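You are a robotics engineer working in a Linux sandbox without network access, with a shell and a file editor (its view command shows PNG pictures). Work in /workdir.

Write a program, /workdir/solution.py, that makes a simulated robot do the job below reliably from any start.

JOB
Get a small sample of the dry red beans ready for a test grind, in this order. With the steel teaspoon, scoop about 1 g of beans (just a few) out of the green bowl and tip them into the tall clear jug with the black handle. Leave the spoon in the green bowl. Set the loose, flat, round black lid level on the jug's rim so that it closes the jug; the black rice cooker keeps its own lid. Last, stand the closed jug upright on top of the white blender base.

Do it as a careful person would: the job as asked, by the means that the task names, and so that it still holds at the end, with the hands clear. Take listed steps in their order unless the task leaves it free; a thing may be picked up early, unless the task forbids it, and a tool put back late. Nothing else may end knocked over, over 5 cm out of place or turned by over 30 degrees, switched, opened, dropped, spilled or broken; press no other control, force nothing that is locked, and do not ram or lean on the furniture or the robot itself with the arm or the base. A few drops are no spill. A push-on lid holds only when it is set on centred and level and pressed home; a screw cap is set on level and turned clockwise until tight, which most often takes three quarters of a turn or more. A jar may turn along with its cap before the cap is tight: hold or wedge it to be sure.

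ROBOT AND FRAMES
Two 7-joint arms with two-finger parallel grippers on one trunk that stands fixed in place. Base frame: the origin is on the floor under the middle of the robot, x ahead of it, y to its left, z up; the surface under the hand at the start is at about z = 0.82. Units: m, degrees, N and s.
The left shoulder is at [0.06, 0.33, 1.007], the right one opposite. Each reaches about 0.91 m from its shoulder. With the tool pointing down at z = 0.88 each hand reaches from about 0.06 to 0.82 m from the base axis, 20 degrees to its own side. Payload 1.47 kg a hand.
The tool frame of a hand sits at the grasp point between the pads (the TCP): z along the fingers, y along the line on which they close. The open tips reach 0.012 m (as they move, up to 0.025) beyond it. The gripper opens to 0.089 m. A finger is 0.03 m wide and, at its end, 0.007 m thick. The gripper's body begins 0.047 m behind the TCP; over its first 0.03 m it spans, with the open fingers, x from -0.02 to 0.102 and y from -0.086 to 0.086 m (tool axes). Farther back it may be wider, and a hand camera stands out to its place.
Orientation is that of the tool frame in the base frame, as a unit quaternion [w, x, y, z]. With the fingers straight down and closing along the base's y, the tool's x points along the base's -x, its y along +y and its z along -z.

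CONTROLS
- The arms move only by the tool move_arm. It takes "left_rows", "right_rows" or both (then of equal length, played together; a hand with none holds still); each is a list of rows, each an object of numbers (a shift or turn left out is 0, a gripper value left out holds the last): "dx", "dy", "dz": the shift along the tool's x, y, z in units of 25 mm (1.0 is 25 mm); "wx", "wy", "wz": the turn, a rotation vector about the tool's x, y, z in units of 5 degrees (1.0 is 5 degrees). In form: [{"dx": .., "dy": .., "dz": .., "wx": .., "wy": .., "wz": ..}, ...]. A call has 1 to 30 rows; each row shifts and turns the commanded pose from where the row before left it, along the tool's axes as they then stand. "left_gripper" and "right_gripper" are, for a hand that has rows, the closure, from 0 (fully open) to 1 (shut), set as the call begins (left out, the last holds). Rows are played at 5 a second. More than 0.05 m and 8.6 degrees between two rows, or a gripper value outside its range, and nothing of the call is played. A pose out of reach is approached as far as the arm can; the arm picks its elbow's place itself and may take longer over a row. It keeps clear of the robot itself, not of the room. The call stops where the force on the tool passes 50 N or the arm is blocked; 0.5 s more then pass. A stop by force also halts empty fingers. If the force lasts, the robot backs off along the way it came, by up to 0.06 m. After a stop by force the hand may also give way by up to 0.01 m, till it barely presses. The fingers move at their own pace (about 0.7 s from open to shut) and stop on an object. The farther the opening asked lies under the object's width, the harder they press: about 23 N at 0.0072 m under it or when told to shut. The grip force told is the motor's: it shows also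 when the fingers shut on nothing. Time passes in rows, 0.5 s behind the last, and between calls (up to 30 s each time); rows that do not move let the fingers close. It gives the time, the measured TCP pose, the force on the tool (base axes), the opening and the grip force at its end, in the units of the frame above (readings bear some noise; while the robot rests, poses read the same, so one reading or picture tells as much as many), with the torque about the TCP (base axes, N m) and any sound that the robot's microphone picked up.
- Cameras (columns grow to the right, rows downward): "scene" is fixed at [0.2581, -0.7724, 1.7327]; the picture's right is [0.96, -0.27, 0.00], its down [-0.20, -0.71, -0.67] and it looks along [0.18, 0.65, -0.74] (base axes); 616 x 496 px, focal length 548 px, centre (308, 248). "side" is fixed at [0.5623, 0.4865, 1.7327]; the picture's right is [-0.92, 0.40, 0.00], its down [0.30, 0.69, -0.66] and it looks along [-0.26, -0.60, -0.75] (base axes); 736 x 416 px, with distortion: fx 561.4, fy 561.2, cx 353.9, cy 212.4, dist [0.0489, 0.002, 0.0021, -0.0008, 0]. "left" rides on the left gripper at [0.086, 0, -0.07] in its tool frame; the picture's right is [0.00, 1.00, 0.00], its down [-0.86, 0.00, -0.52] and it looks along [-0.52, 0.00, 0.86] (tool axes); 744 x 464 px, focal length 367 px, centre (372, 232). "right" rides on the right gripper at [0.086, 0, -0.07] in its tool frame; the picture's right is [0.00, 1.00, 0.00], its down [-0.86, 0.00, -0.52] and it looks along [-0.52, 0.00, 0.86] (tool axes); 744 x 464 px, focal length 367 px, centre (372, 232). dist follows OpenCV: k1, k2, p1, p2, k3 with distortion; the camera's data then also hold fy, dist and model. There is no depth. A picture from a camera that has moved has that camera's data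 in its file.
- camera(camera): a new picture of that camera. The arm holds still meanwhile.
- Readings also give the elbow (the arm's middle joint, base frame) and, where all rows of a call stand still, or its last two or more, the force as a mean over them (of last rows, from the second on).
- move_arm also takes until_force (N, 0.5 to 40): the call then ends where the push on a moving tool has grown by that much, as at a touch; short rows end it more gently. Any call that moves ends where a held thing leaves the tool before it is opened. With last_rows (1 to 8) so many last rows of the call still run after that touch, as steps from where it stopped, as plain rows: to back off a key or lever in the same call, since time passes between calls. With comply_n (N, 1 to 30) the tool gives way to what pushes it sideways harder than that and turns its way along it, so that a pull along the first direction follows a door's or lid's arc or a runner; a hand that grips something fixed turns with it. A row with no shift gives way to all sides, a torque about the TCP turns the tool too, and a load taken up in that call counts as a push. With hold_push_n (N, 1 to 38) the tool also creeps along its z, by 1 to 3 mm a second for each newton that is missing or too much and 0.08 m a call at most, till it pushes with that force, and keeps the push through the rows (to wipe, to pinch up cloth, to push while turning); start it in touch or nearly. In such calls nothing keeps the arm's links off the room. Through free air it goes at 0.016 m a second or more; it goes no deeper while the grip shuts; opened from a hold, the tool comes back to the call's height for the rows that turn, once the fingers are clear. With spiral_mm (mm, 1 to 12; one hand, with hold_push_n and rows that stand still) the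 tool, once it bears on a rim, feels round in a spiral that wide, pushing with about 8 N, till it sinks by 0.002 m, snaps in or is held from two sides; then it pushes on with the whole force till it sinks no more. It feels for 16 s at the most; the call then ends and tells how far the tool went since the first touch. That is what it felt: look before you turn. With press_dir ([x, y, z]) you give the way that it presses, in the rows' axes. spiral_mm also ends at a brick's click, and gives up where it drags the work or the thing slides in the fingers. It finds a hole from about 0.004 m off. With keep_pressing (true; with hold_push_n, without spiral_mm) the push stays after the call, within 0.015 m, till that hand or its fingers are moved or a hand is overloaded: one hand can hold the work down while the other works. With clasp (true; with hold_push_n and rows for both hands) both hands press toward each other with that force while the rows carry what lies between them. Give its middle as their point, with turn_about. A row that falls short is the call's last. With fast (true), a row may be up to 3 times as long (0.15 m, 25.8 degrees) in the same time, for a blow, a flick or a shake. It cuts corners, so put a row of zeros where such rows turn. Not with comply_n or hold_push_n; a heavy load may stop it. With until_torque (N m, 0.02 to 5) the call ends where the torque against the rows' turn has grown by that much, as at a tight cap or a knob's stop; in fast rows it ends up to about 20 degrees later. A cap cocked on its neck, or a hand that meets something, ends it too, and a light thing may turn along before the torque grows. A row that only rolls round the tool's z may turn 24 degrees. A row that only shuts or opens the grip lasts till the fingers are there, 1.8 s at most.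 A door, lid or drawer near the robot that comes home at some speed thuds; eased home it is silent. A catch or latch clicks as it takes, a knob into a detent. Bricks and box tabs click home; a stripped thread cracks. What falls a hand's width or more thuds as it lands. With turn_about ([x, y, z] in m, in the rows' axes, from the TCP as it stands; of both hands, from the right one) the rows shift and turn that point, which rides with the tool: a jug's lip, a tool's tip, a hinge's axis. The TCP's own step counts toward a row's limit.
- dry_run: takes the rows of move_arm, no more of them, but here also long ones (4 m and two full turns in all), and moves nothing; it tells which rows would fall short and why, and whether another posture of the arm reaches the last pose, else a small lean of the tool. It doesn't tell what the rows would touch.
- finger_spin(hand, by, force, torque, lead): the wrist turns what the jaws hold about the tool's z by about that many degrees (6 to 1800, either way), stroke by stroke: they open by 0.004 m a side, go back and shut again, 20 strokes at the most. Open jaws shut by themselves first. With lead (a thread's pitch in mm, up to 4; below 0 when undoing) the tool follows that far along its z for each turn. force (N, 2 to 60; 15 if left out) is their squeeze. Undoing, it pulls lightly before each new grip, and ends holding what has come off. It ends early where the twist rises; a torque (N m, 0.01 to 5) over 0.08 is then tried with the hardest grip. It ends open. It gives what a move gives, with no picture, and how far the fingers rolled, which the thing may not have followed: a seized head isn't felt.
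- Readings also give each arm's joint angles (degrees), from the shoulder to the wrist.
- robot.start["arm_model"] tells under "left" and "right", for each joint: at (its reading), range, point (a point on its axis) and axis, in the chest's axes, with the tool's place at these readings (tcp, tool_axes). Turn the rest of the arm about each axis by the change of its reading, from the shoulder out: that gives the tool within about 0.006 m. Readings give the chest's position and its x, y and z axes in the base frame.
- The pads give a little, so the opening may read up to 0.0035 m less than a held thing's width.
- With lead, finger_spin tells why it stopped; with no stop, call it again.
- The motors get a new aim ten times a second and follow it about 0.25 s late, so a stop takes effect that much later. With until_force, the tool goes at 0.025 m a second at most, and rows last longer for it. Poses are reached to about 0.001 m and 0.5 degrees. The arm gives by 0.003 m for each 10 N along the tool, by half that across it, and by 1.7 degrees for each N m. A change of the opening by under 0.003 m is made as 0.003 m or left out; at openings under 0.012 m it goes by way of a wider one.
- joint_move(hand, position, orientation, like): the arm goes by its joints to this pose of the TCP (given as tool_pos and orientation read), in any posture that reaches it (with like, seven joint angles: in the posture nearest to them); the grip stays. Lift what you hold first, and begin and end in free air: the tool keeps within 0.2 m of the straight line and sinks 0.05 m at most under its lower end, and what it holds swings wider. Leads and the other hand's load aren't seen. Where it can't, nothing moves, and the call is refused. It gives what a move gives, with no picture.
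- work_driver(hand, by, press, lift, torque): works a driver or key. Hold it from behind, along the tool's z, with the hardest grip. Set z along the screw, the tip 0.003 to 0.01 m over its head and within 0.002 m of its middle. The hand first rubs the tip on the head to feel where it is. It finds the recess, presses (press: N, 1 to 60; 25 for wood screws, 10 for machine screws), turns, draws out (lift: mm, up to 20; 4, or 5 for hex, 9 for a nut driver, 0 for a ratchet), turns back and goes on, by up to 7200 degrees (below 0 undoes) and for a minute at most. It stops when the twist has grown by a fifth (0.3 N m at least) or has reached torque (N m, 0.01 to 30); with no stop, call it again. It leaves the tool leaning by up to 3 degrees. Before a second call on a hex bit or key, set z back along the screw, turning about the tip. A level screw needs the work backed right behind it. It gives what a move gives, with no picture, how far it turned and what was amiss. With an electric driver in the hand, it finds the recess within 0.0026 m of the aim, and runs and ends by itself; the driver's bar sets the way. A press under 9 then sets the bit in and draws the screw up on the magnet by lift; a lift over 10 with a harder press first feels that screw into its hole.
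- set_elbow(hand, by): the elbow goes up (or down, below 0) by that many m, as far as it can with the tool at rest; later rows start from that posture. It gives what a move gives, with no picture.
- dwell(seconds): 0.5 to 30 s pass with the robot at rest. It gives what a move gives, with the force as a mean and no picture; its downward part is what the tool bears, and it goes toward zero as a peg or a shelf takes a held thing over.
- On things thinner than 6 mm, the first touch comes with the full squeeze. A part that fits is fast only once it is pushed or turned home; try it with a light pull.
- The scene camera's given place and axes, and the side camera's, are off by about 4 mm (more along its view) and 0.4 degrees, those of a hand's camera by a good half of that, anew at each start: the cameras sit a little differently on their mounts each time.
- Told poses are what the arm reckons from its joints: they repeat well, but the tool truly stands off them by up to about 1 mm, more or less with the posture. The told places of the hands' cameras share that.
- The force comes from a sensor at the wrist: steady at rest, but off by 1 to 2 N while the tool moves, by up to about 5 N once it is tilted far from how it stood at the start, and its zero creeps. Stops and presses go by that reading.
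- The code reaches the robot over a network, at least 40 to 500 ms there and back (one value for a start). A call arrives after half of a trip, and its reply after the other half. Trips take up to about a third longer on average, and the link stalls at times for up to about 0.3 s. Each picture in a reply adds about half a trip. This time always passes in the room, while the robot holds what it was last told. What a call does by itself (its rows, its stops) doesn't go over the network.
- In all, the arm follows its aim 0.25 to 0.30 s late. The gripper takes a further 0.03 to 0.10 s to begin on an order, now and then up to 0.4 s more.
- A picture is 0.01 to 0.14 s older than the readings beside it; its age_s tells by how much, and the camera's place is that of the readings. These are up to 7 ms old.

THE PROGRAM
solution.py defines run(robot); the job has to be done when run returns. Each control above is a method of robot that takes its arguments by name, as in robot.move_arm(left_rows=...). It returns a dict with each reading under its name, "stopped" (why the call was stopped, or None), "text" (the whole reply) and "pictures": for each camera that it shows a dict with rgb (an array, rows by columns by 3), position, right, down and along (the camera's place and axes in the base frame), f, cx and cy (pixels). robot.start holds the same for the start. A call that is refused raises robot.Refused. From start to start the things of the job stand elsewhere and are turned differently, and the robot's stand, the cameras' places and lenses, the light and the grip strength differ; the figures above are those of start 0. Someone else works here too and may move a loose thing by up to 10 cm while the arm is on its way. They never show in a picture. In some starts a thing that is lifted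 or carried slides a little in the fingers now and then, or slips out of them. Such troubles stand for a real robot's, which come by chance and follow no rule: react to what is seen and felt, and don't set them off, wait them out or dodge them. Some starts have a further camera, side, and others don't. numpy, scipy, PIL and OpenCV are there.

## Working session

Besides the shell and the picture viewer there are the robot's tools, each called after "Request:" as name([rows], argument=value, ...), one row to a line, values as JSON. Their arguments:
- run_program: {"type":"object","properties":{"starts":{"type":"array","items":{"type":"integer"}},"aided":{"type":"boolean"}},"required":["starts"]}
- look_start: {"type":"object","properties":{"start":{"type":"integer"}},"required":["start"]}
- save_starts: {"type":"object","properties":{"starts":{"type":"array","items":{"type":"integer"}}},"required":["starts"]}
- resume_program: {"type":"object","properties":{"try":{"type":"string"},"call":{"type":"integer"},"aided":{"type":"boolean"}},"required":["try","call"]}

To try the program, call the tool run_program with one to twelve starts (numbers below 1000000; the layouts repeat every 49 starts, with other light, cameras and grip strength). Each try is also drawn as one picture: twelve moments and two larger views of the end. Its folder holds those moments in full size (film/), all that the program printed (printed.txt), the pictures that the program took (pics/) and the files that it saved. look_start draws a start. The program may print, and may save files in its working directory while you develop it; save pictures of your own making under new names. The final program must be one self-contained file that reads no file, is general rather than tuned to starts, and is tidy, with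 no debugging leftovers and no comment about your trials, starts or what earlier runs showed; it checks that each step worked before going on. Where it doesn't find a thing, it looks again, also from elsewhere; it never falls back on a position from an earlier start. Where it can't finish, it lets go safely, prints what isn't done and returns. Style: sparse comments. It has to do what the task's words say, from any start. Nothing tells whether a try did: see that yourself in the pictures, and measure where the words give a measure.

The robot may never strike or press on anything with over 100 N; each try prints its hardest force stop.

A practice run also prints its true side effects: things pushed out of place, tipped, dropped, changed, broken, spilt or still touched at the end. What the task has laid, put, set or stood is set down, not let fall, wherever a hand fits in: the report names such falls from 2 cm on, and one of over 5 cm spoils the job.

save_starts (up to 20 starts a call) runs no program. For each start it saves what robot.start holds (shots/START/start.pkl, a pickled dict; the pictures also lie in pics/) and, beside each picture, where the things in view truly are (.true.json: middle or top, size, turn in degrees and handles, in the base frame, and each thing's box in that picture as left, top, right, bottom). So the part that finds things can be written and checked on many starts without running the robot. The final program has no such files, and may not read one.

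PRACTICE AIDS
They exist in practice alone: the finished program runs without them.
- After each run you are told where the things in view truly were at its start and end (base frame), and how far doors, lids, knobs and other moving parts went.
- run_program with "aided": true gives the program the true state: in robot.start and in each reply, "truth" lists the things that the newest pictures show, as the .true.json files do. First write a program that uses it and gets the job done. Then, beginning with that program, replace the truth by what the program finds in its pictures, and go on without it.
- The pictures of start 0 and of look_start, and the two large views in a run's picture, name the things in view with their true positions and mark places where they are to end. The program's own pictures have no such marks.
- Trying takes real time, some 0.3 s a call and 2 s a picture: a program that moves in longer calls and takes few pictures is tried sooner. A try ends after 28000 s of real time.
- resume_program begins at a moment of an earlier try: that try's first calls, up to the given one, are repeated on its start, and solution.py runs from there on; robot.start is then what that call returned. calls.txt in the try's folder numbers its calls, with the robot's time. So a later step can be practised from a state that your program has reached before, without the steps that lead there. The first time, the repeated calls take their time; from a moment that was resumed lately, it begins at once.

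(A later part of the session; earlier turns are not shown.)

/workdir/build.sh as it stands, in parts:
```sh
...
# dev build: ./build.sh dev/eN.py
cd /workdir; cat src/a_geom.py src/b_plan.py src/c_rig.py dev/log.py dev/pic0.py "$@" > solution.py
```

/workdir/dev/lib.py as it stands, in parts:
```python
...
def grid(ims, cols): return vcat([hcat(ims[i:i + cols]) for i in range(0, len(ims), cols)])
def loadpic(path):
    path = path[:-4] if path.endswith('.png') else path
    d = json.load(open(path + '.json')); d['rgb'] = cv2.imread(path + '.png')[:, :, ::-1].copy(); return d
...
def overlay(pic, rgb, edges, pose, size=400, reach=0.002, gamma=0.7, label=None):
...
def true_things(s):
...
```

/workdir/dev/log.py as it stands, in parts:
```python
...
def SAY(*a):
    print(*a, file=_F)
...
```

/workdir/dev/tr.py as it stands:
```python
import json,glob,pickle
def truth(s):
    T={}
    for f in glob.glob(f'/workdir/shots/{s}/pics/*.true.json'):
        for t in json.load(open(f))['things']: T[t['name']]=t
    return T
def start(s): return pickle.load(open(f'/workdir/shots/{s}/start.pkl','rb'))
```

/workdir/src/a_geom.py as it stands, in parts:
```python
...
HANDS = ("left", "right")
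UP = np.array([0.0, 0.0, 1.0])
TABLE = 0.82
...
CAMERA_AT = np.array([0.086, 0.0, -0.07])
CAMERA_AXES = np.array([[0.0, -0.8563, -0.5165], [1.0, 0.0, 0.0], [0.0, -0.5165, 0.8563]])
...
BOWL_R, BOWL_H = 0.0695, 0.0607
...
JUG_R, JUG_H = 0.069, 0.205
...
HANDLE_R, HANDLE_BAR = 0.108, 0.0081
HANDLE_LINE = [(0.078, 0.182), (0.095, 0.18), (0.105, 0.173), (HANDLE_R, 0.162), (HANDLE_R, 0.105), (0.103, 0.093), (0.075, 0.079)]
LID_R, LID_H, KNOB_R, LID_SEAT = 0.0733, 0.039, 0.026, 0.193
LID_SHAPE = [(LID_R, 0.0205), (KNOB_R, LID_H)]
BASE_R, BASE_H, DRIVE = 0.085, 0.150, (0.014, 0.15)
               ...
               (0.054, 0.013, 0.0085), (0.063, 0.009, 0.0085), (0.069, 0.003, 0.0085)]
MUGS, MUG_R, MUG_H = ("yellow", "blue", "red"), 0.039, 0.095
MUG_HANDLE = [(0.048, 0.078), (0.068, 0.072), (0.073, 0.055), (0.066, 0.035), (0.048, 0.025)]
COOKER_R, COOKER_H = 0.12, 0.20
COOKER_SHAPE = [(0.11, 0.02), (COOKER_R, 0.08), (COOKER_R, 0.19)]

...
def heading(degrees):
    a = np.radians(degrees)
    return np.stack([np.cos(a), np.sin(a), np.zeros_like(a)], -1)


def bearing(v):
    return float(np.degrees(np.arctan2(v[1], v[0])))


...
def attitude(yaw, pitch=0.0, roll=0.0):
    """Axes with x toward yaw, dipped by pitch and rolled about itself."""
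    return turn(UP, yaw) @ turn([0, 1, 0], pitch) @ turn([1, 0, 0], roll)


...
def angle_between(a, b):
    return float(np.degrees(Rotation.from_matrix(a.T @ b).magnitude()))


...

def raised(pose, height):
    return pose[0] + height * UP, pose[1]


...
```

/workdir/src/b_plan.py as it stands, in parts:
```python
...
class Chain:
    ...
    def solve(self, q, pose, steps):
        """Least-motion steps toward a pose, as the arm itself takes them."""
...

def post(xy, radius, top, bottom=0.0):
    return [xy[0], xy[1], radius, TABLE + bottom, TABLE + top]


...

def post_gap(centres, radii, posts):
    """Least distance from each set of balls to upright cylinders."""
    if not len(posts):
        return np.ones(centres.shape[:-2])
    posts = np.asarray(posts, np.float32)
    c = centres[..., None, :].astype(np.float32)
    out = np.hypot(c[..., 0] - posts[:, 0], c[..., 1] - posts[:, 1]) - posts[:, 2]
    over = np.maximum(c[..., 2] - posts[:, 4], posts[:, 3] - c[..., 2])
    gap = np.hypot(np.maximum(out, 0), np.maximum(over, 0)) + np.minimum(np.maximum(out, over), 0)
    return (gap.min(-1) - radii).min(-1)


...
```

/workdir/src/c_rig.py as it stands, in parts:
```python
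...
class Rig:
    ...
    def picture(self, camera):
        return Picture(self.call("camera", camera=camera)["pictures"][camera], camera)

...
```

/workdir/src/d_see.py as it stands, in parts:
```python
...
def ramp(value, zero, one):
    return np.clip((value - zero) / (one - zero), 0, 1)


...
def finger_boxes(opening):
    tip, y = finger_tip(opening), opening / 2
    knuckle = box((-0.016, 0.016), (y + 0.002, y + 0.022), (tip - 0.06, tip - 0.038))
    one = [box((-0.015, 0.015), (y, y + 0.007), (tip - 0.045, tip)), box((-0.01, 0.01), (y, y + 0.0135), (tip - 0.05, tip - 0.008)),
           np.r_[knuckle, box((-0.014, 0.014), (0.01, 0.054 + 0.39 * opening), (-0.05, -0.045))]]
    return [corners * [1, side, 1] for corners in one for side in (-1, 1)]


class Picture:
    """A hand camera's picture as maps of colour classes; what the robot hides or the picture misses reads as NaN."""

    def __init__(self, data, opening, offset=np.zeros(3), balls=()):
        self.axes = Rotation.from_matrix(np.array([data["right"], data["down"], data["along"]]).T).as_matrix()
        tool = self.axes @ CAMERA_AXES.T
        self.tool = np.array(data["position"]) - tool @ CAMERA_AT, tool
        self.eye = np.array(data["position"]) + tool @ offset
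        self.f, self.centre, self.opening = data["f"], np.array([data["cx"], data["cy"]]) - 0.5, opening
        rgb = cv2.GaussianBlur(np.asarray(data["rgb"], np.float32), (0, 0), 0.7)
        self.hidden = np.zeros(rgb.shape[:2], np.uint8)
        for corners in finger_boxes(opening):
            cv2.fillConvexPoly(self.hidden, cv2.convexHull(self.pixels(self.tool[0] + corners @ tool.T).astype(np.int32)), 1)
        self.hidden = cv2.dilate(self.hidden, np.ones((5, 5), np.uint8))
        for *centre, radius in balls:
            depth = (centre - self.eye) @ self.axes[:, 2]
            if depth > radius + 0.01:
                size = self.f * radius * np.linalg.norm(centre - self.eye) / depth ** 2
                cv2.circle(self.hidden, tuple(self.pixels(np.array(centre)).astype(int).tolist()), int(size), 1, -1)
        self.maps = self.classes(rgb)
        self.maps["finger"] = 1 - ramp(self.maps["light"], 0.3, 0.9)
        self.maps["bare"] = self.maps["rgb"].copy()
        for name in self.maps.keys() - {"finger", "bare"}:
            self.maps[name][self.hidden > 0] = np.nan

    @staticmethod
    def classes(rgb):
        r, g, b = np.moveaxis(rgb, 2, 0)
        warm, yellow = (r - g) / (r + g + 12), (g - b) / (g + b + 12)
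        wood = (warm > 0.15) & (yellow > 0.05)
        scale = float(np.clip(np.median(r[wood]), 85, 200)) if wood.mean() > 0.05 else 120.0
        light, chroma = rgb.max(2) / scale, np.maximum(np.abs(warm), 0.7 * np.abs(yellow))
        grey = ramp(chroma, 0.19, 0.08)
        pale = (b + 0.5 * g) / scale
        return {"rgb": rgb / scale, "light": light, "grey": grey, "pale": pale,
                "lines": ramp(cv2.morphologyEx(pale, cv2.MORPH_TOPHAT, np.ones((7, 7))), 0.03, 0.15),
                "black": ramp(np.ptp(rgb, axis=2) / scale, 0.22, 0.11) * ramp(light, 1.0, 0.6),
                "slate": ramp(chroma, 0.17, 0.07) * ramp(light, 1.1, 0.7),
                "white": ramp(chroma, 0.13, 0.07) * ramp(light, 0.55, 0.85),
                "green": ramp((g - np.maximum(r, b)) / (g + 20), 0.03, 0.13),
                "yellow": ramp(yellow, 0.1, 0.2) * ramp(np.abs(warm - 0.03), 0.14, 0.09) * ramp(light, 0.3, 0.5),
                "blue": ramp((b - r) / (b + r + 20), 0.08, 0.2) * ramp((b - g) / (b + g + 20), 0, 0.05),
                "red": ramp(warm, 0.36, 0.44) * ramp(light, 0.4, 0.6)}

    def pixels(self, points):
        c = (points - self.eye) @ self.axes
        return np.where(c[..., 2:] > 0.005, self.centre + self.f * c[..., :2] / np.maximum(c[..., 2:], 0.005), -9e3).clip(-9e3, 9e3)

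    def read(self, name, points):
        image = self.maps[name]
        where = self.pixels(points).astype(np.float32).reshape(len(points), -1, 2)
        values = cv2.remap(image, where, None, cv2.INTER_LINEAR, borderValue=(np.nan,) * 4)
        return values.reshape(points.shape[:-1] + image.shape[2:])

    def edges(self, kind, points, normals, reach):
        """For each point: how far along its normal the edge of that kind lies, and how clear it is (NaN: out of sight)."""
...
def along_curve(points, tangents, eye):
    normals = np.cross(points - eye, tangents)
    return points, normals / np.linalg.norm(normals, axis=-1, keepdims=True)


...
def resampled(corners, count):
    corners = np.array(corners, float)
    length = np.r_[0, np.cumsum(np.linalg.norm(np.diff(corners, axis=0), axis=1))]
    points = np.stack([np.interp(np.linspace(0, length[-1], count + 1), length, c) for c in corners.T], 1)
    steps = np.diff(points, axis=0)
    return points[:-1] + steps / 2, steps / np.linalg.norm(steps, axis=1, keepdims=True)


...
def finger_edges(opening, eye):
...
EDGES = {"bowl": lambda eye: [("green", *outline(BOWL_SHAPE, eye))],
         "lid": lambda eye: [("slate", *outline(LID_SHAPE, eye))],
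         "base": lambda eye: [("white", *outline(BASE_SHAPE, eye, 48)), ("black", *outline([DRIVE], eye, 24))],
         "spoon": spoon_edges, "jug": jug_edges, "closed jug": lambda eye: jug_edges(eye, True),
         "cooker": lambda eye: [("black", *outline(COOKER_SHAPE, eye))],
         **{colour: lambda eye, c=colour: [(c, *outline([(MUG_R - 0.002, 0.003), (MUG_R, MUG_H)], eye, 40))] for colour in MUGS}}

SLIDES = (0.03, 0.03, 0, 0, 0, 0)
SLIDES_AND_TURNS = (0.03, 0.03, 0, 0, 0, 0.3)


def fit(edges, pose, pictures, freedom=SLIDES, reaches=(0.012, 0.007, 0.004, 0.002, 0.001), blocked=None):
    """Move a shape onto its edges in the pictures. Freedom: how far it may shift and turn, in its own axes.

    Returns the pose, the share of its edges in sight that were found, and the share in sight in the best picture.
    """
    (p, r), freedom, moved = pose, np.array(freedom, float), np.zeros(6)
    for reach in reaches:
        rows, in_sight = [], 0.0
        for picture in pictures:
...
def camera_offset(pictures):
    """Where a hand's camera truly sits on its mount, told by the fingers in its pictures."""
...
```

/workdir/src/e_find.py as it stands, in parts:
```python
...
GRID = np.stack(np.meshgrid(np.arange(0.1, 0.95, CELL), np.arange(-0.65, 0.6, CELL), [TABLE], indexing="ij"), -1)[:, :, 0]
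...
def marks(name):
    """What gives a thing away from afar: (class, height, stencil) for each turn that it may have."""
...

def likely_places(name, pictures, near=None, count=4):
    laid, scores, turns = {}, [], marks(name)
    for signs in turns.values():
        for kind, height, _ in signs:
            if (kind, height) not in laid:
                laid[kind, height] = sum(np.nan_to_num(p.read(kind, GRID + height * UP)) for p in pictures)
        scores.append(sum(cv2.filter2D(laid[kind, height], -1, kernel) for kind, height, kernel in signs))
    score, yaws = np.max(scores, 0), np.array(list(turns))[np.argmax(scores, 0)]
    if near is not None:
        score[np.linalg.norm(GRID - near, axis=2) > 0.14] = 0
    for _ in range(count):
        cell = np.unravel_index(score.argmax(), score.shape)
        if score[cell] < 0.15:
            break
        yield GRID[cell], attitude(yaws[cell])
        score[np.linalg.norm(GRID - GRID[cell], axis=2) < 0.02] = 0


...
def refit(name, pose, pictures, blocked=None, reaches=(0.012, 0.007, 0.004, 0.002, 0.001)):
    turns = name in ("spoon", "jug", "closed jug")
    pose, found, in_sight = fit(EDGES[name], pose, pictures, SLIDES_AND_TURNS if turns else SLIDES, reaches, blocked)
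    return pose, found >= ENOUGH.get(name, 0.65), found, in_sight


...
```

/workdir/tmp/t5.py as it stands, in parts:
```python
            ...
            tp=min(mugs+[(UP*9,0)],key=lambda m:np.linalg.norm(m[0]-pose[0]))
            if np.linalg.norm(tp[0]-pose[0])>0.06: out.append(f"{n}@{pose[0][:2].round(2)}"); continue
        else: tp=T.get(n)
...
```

View /workdir/tmp/o.png

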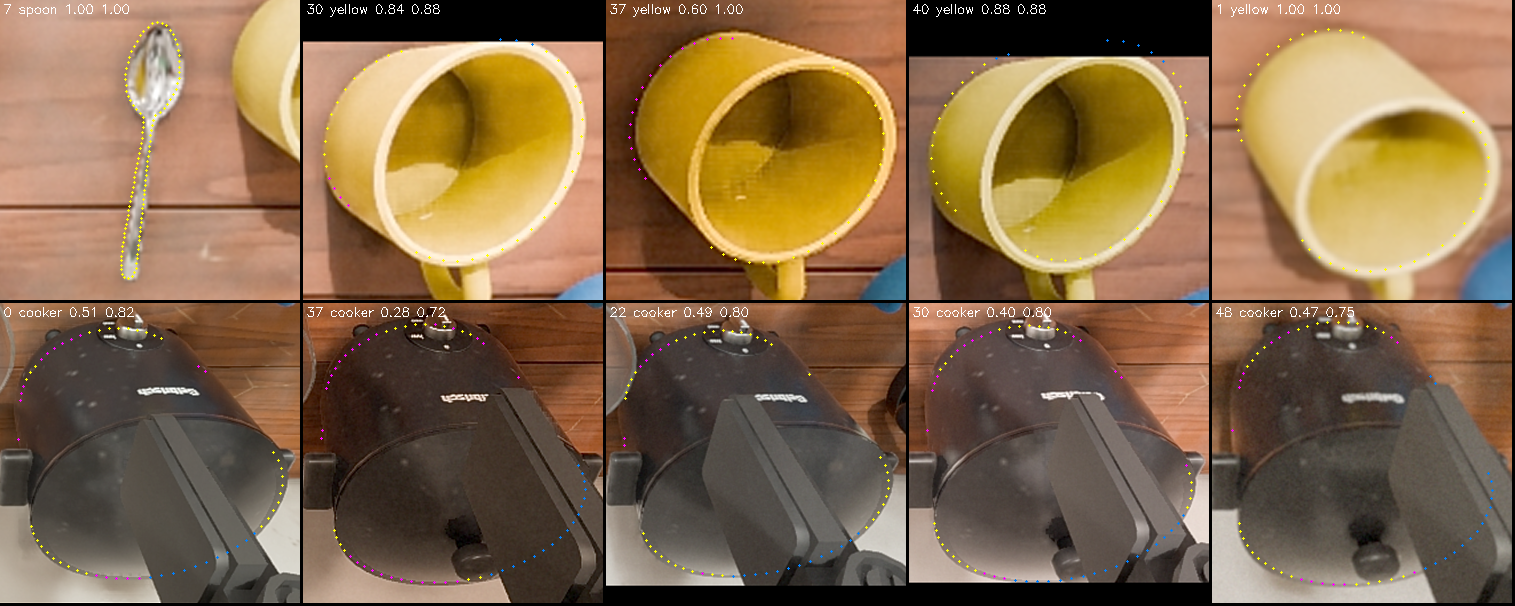

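```bash
cd /workdir && python3 - <<'E'
s=open('/workdir/src/a_geom.py').read()
s=s.replace('COOKER_SHAPE = [(0.11, 0.02), (COOKER_R, 0.08), (COOKER_R, 0.19)]','COOKER_SHAPE = [(COOKER_R, 0.015), (COOKER_R, 0.185)]')
open('/workdir/src/a_geom.py','w').write(s)
s=open('/workdir/src/d_see.py').read()
s=s.replace('''ramp(yellow, 0.1, 0.2) * ramp(np.abs(warm - 0.03), 0.14, 0.09) * ramp(light, 0.3, 0.5)''','''ramp(yellow - 1.4 * warm, 0.0, 0.12) * ramp(warm, -0.05, 0.0) * ramp(yellow, 0.1, 0.2)''')
open('/workdir/src/d_see.py','w').write(s)
s=open('/workdir/src/e_find.py').read()
s=s.replace('''                laid[kind, height] = sum(np.nan_to_num(p.read(kind, GRID + height * UP)) for p in pictures)
''','''                views = [np.nan_to_num(p.read(kind, GRID + height * UP)) for p in pictures]
                if name == "spoon":
                    views = [cv2.morphologyEx(view, cv2.MORPH_TOPHAT, np.ones((15, 15))) for view in views]
                laid[kind, height] = sum(views)
''').replace('count=4','count=6')
open('/workdir/src/e_find.py','w').write(s)
E
sed -i 's/out.append(f"{n}@{pose\[0\]\[:2\].round(2)}"); continue/continue/; s/if pose is None: out.append(f.{n}:none.); continue/if pose is None:\n                if n!="red": out.append(f"{n}:none")\n                continue/' tmp/t5.py; time python3 tmp/t5.py
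```

```text
5 2 spoon:none(1.00,0.16) cooker:none(0.43,0.67)
6 2 cooker:none(0.47,0.73)
7 1 spoon:none(0.74,1.00)
21 1 spoon:none(1.00,0.18)
22 1 spoon:none(1.00,0.10)
32 1 base:none(0.92,0.40)
35 1 spoon:none(0.00,0.00)
36 2 cooker:[14.0, -1.0],0
37 1 cooker:none(0.32,0.72)
39 1 cooker:[-2.0, -14.0],0
40 1 cooker:none(0.42,0.80) yellow:none
44 1 cooker:none(0.37,0.80)
47 1 yellow:none
48 1 cooker:none(0.39,0.77)
bowl 52 [1. 0. 0.] [1.4 1.3 0. ] 0.14
lid 52 [1.2 0.2 0. ] [1.3 1.4 0. ] 0.14
base 51 [ 0.1 -0.1  0. ] [2.  1.5 0. ] 0.21
jug 52 [-0.  -0.3  0.1] [1.1 1.1 0.7] 0.31
spoon 47 [1.3 0.6 0.1] [1.3 1.9 0.8] 0.57
cooker 14 [ 4.8 -4.3  0. ] [2.7 4.9 0. ] 0.16
yellow 33 [ 0.9  0.1 -1.6] [1.6 1.7 2.7] 0.15
blue 8 [ 1.4  1.5 -0.9] [1.2 2.  1.5] 0.15
real	1m57.836s
user	1m55.320s
sys	0m3.429s
```

```bash
cd /workdir && cat > tmp/t6.py <<'E'
exec(open('/workdir/dev/lib.py').read())
ims=[]
for s,n in ((7,'spoon'),(40,'yellow'),(47,'yellow'),(37,'cooker'),(44,'cooker')):
    pics=[];ds=[]
    for h in HANDS:
        d=loadpic(f'shots/{s}/pics/000_{h}'); pics.append(Picture(d,0.0888,camera_offset([Picture(d,0.0888)])));ds.append(d)
    T,mugs=true_things(s)
    tp=T[n] if n in T else min(mugs,key=lambda m:m[0][1])
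    print(s,n,tp[0],bearing(tp[1][:,0]),[(p[:2].round(3).tolist(),round(bearing(r[:,0]))) for p,r in likely_places(n,pics)])
    for pic,d in zip(pics,ds):
        r=refit(n,tp,[pic])
        ims.append(overlay(pic,d['rgb'],EDGES[n],tp,300,0.005,label=f'{s} {n} {r[2]:.2f} {r[3]:.2f}'))
cv2.imwrite('tmp/o.png',grid(ims[::2]+ims[1::2],5))
E
python3 tmp/t6.py
```

```text
7 spoon [0.381 0.25  0.82 ] 179.0 [([0.385, 0.252], 176), ([0.768, -0.43], 0), ([0.72, 0.497], -152), ([0.718, 0.52], -120), ([0.748, -0.428], 0), ([0.798, -0.433], 176)]
40 yellow [0.3287 0.2253 0.82  ] 19.999999999999996 [([0.333, 0.23], 0), ([0.33, 0.21], 0), ([0.335, 0.25], 0), ([0.353, 0.232], 0), ([0.315, 0.24], 0), ([0.32, 0.192], 0)]
47 yellow [0.3297 0.1973 0.82  ] 19.999999999999996 [([0.33, 0.187], 0), ([0.385, 0.225], 0), ([0.365, 0.195], 0), ([0.318, 0.095], 0), ([0.34, 0.17], 0), ([0.368, 0.215], 0)]
37 cooker [0.663 0.178 0.82 ] 0.0 [([0.635, 0.152], 0), ([0.615, 0.15], 0), ([0.65, 0.167], 0), ([0.655, 0.147], 0), ([0.628, 0.132], 0), ([0.625, 0.17], 0)]
44 cooker [0.663 0.278 0.82 ] 0.0 [([0.65, 0.27], 0), ([0.633, 0.26], 0), ([0.63, 0.28], 0), ([0.653, 0.29], 0), ([0.615, 0.25], 0), ([0.653, 0.25], 0)]
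```

View /workdir/tmp/o.png

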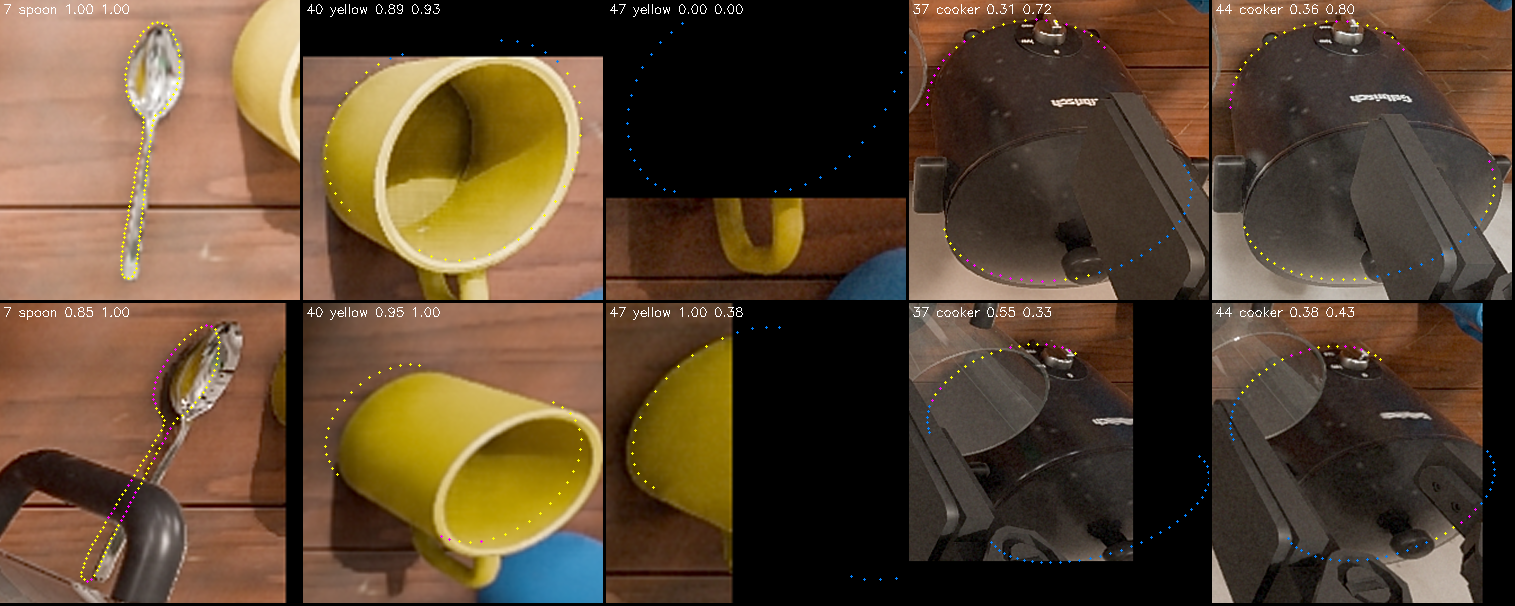

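```bash
cd /workdir && for s in 8 9 24 28; do echo $s: $(ls runs/013_start$s/pics | grep left.png | tr '\n' ' '); done; cat > tmp/t7.py <<'E'
exec(open('/workdir/dev/lib.py').read())
ims=[]
for s in (9,24,8):
    fs=sorted(glob.glob(f'runs/013_start{s}/pics/*_left.png'))[-5:]
    for f in fs:
        im=cv2.imread(f)[20:240,272:472]; ims.append(cv2.resize(im,None,fx=1.5,fy=1.5,interpolation=cv2.INTER_CUBIC))
cv2.imwrite('tmp/o.png',grid(ims,5))
E
python3 tmp/t7.py
```

```text
8: 000_left.png 005_left.png 016_left.png
9: 000_left.png 005_left.png 016_left.png 022_left.png 027_left.png 029_left.png 031_left.png 033_left.png 036_left.png 038_left.png 040_left.png 042_left.png 051_left.png 059_left.png 066_left.png 074_left.png
24: 000_left.png 005_left.png 016_left.png 022_left.png 027_left.png 029_left.png 031_left.png 033_left.png 036_left.png 038_left.png 040_left.png 043_left.png 051_left.png 059_left.png 066_left.png 074_left.png
28: 000_left.png 005_left.png 016_left.png
```

View /workdir/tmp/o.png

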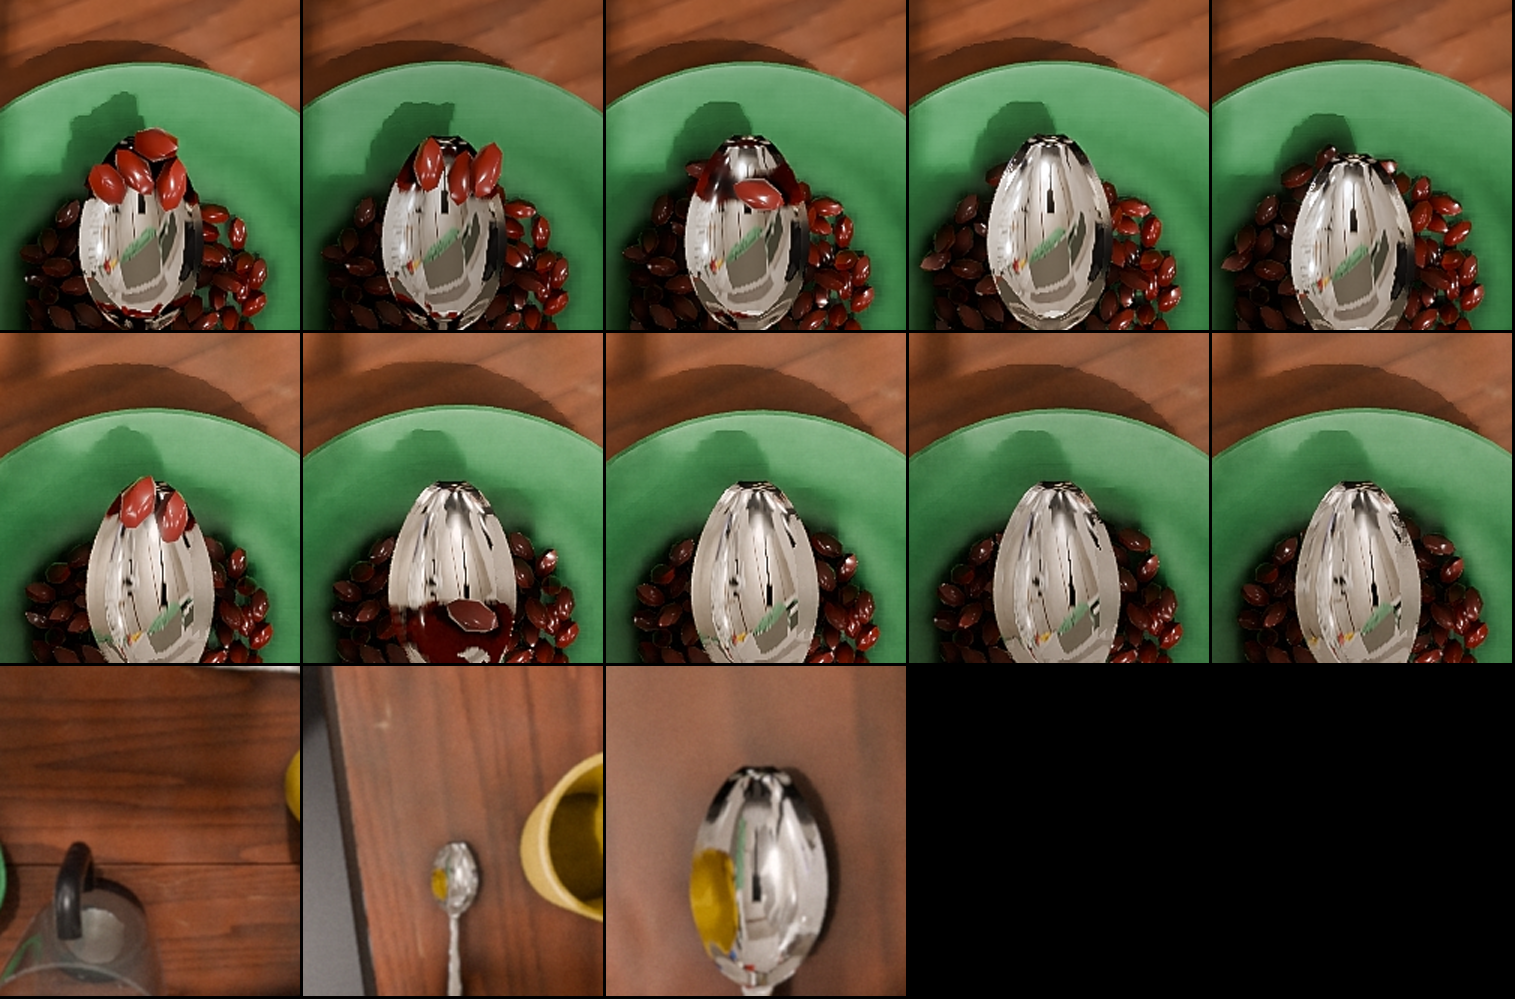

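```bash
cd /workdir && python3 - <<'E'
s=open('src/d_see.py').read()
a=s.index('class Picture:'); b=s.index('    @staticmethod')
s=s[:a]+'''class Picture:
    """A hand camera's picture as maps of colour classes; what the fingers hide or the picture misses reads as NaN."""

    def __init__(self, data, opening, offset=np.zeros(3), balls=None):
        self.axes = Rotation.from_matrix(np.array([data["right"], data["down"], data["along"]]).T).as_matrix()
        tool = self.axes @ CAMERA_AXES.T
        self.tool = np.array(data["position"]) - tool @ CAMERA_AT, tool
        self.eye = np.array(data["position"]) + tool @ offset
        self.f, self.centre = data["f"], np.array([data["cx"], data["cy"]]) - 0.5
        self.opening, self.balls = opening, balls or {}
        rgb = cv2.GaussianBlur(np.asarray(data["rgb"], np.float32), (0, 0), 0.7)
        hidden = np.zeros(rgb.shape[:2], np.uint8)
        for corners in finger_boxes(opening):
            cv2.fillConvexPoly(hidden, cv2.convexHull(self.pixels(self.tool[0] + corners @ tool.T).astype(np.int32)), 1)
        hidden = cv2.dilate(hidden, np.ones((5, 5), np.uint8)) > 0
        self.maps = self.classes(rgb)
        unmasked = {"finger": 1 - ramp(self.maps["light"], 0.3, 0.9), "bare": self.maps["rgb"].copy()}
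        for image in self.maps.values():
            image[hidden] = np.nan
        self.maps.update(unmasked)

'''+s[b:]
a=s.index('def fit(')
s=s[:a]+'''def screened(points, eye, posts, balls):
    """Which points the eye cannot see for upright cylinders or balls."""
    rays, hit = (eye - points)[:, None], np.zeros(len(points), bool)
    if len(posts):
        posts = np.asarray(posts)
        away = posts[:, :2] - points[:, None, :2]
        low, high = ((posts[:, k] - points[:, 2:]) / np.maximum(rays[..., 2], 1e-6) for k in (3, 4))
        t = np.sum(away * rays[..., :2], 2) / (np.sum(rays[..., :2] ** 2, 2) + 1e-9)
        t = np.minimum(np.maximum(t, low.clip(0)), high.clip(0, 1))
        hit |= ((np.linalg.norm(away - t[..., None] * rays[..., :2], axis=2) < posts[:, 2]) & (high > 0) & (low < 1)).any(1)
    if len(balls):
        away = balls[:, :3] - points[:, None]
        t = (np.sum(away * rays, 2) / np.sum(rays ** 2, 2)).clip(0, 1)
        hit |= (np.linalg.norm(away - t[..., None] * rays, axis=2) < balls[:, 3]).any(1)
    return hit


def fit(edges, pose, picture, freedom, reaches, screens=((), ())):
    """Move a shape onto its edges in a picture. Freedom: how far it may shift and turn, in its own axes.

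    Returns the pose, the share of its edges in sight that were found, and the share in sight.
    """
    (p, r), freedom, moved = pose, np.array(freedom, float), np.zeros(6)
    for reach in reaches:
        rows = []
        for kind, points, normals in edges(r.T @ (picture.eye - p)):
            world = p + points @ r.T
            miss, clear = picture.edges(kind, world, normals @ r.T, reach)
            clear[screened(world, picture.eye, *screens)] = np.nan
            noise = 0.0003 + 0.0035 * np.linalg.norm(world - picture.eye, axis=1)
            rows.append(np.c_[normals, np.cross(points, normals), miss, clear, noise])
        rows = np.concatenate(rows)
        in_sight = ~np.isnan(rows[:, 7])
        if in_sight.sum() < 8:
            return (p, r), 0.0, 0.0
        slope, (miss, clear, noise), step = rows[in_sight, :6] * freedom, rows[in_sight, 6:].T, np.zeros(6)
        for scale in (1.0, 0.5, 0.25, 0.25):
            weight = 0.2 * clear / (1 + ((miss - slope @ step) / (scale * reach + 0.5 * noise)) ** 2) ** 2 / noise ** 2
            step = np.linalg.solve(slope.T * weight @ slope + np.eye(6), slope.T * weight @ miss - moved)
        moved += step
        p, r = p + r @ (freedom * step)[:3], r @ Rotation.from_rotvec((freedom * step)[3:]).as_matrix()
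    found = (clear > 0.3) & (np.abs(miss - slope @ step) < 0.0004 + noise)
    return (p, r), float(found.mean()), float(in_sight.mean())


def camera_offset(picture):
    """How far a hand's camera sits off its told place, as the fingers in its picture tell, and how well they do."""
    (p, r), found, _ = fit(lambda eye: finger_edges(picture.opening, eye), picture.tool, picture,
                           (0.003, 0.003, 0.003, 0, 0, 0), (0.006, 0.003, 0.0015, 0.0005, 0.0003))
    return r.T @ (picture.tool[0] - p), found


'''
s=s.replace('''SLIDES = (0.03, 0.03, 0, 0, 0, 0)
SLIDES_AND_TURNS = (0.03, 0.03, 0, 0, 0, 0.3)

''','')
open('src/d_see.py','w').write(s)

s=open('src/a_geom.py').read()
s=s.replace('''def raised(pose''','''def compose(a, b):
    return a[0] + a[1] @ b[0], a[1] @ b[1]


def inverse(pose):
    return -pose[1].T @ pose[0], pose[1].T


def moved_balls(pose, balls):
    balls = np.asarray(balls)
    return np.c_[pose[0] + balls[:, :3] @ pose[1].T, balls[:, 3]]


def raised(pose''')
s=s.replace('MUG_HANDLE =','SPOON_TIP = np.array([0.069, 0.0, 0.0075])\nMUG_HANDLE =') if False else s
s=s.replace('MUGS, MUG_R','SPOON_TIP = np.array([0.069, 0.0, 0.0075])\nMUGS, MUG_R')
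open('src/a_geom.py','w').write(s)

s=open('src/e_find.py').read()
a=s.index('def likely_places')
s=s[:a]+'''def likely_places(name, picture, height, near=None, count=4):
    laid, scores, turns = {}, [], marks(name)
    for signs in turns.values():
        for kind, level, _ in signs:
            if (kind, level) not in laid:
                view = np.nan_to_num(picture.read(kind, GRID + (height + level) * UP))
                laid[kind, level] = cv2.morphologyEx(view, cv2.MORPH_TOPHAT, np.ones((15, 15))) if name == "spoon" else view
        scores.append(sum(cv2.filter2D(laid[kind, level], -1, kernel) for kind, level, kernel in signs))
    score, yaws = np.max(scores, 0), np.array(list(turns))[np.argmax(scores, 0)]
    if near is not None:
        score[np.linalg.norm(GRID[..., :2] - near[:2], axis=2) > 0.15] = 0
    for _ in range(count):
        cell = np.unravel_index(score.argmax(), score.shape)
        if score[cell] < 0.15:
            break
        yield GRID[cell] + height * UP, attitude(yaws[cell])
        score[np.linalg.norm(GRID - GRID[cell], axis=2) < 0.025] = 0


def handle_turn(kind, line, p, picture):
    """The turn at which a handle, a line of (radius, height), shows best against what is beside it."""
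    yaws = np.arange(0.0, 360.0, 3.0)
    radius, _, height = resampled([(r, 0, z) for r, z in line], 16)[0].T
    points = p + radius[:, None] * heading(yaws)[:, None] + height[:, None] * UP
    aside = 0.013 * along_curve(points, np.gradient(points, axis=1), picture.eye)[1]
    on, one, other = (picture.read(kind, points + k * aside) for k in (0, 1, -1))
    return attitude(yaws[np.argmax(np.nan_to_num(on - 0.4 * (one + other)).mean(1))])


def posts_of(name, pose):
    (x, y, z), out = pose[0], pose[1][:, 0]
    rings = {"spoon": [(d, 0.012, 0, 0.014) for d in (-0.055, -0.02, 0.02, 0.05)],
             "bowl": [(0, BOWL_R, 0, BOWL_H)],
             "lid": [(0, LID_R, 0, 0.022), (0, KNOB_R, 0, LID_H)],
             "base": [(0, BASE_R, 0, BASE_H), (0, 0.12, 0.05, 0.115)],
             "cooker": [(0, COOKER_R + 0.03, 0, COOKER_H), (0, 0.06, 0, 0.25)],
             "jug": JUG_POSTS,
             "closed jug": JUG_POSTS + [(0, LID_R, JUG_H, JUG_H + 0.01), (0, KNOB_R, JUG_H, LID_SEAT + LID_H)],
             }.get(name, [(0, MUG_R + 0.002, 0, MUG_H), (0.056, 0.022, 0.015, 0.085)])
    return [[x + d * out[0], y + d * out[1], radius, z + bottom, z + top] for d, radius, bottom, top in rings]


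class Counter:
    """Where the things stand, how surely that is known, and which of them were not where they were last seen."""

    HANDLES = {"jug": ("black", HANDLE_LINE), "closed jug": ("black", HANDLE_LINE), **{c: (c, MUG_HANDLE) for c in MUGS}}
    ENOUGH = {"base": 0.5, "jug": 0.5, "closed jug": 0.55, "cooker": 0.25}

    def __init__(self):
        self.poses, self.doubt, self.missing, self.extra = {}, {}, set(), {}

    def posts(self):
        return {name: posts_of(name, pose) for name, pose in self.poses.items()} | self.extra

    def forget(self, name):
        self.missing.discard(name)
        return self.poses.pop(name, None)

    def screens(self, name, picture):
        posts = [p for other, posts in self.posts().items() if other not in (name, "spoon") for p in posts]
        return posts, np.concatenate([np.zeros((0, 4))] + [b for other, b in picture.balls.items() if other != name])

    def refit(self, name, pose, picture, reaches=(0.012, 0.007, 0.004, 0.002, 0.001)):
        freedom = 0.03, 0.03, 0, 0, 0, 0.3 if name in ("spoon", "jug", "closed jug") else 0
        pose, found, in_sight = fit(EDGES[name], pose, picture, freedom, reaches, self.screens(name, picture))
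        return pose, found * (found >= self.ENOUGH.get(name, 0.65)), in_sight

    def search(self, name, picture, near=None):
        best = None, 0.0, 0.0
        for p, r in likely_places(name, picture, 0.0 if near is None else near[2] - TABLE, near):
            for reaches in ((0.025, 0.015, 0.008), (0.008, 0.004, 0.003, 0.002, 0.001))[name == "spoon":]:
                if name in self.HANDLES:
                    r = handle_turn(*self.HANDLES[name], p, picture)
                (p, r), found, in_sight = self.refit(name, (p, r), picture, reaches)
            if in_sight > (0.6 if name == "spoon" else 0.4) and found * min(in_sight, 0.8) > best[1] * min(best[2], 0.8):
                best = (p, r), found, in_sight
        return best

    def note(self, name, picture, pose, found, in_sight):
        doubt = 0.0004 + 0.005 * np.linalg.norm(picture.eye - pose[0]) / (found * in_sight)
        if name in self.poses and name not in self.missing and doubt > 1.2 * self.doubt[name]:
            old = self.poses[name]
            if np.linalg.norm(pose[0] - old[0]) + 0.001 * angle_between(pose[1], old[1]) < 2 * (doubt + self.doubt[name]):
                return
        NOTE(name, self.poses.get(name), pose, found, in_sight, doubt)  #DEV
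        self.poses[name], self.doubt[name] = pose, doubt
        self.missing.discard(name)

    def discover(self, name, pictures):
        finds = [(picture, *self.search(name, picture)) for picture in pictures]
        best = max(finds, key=lambda f: f[2] ** 2 * min(f[3], 0.8))
        if best[2]:
            self.note(name, *best)

    def update(self, picture):
        for name in [n for n in self.poses if n not in ("cooker", *MUGS)]:
            pose, found, in_sight = self.refit(name, self.poses[name], picture)
            if found and in_sight > 0.3:
                self.note(name, picture, pose, found, in_sight)
            elif in_sight > 0.45 or name in self.missing:
                find = self.search(name, picture, self.poses[name][0])
                if find[1]:
                    self.note(name, picture, *find)
                else:
                    SAY('   missing', name, round(in_sight, 2))  #DEV
                    self.missing.add(name)


'''
open('src/e_find.py','w').write(s)
s=open('src/a_geom.py').read()
s=s.replace('LID_R, LID_H,','JUG_POSTS = [(0, JUG_R, 0.1, JUG_H), (0, 0.06, 0, 0.1), (HANDLE_R, 0.009, 0.085, 0.188), (0.078, 0.01, 0.068, 0.191), (0.094, 0.01, 0.075, 0.191)]\nLID_R, LID_H,',1)
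open('src/a_geom.py','w').write(s)
s=open('src/b_plan.py').read()
a=s.index('def post(xy'); b=s.index('def post_gap')
s=s[:a]+s[b:]
open('src/b_plan.py','w').write(s)
E
git init -q 2>/dev/null; git mv -k src/c_rig.py src/f_rig.py 2>/dev/null || true; [ -f src/c_rig.py ] && mv src/c_rig.py src/f_rig.py; ls src; grep -n "^def LOG" -A14 dev/log.py | cut -c150-420 | tail -4
```

```text
a_geom.py
b_plan.py
d_see.py
e_find.py
f_rig.py
olist()} w={rig.opening(h)}/{r[h + "_grasp_force"]} F={r.get(h + "_mean force", r[h + "_contact_force"])} T={r[h + "_ft_torque"]} q={np.degrees(rig.joints(h)).round().astype(int).tolist()}{extra} {snd or ""} {(r["stopped"] or "")[:110]}')
```

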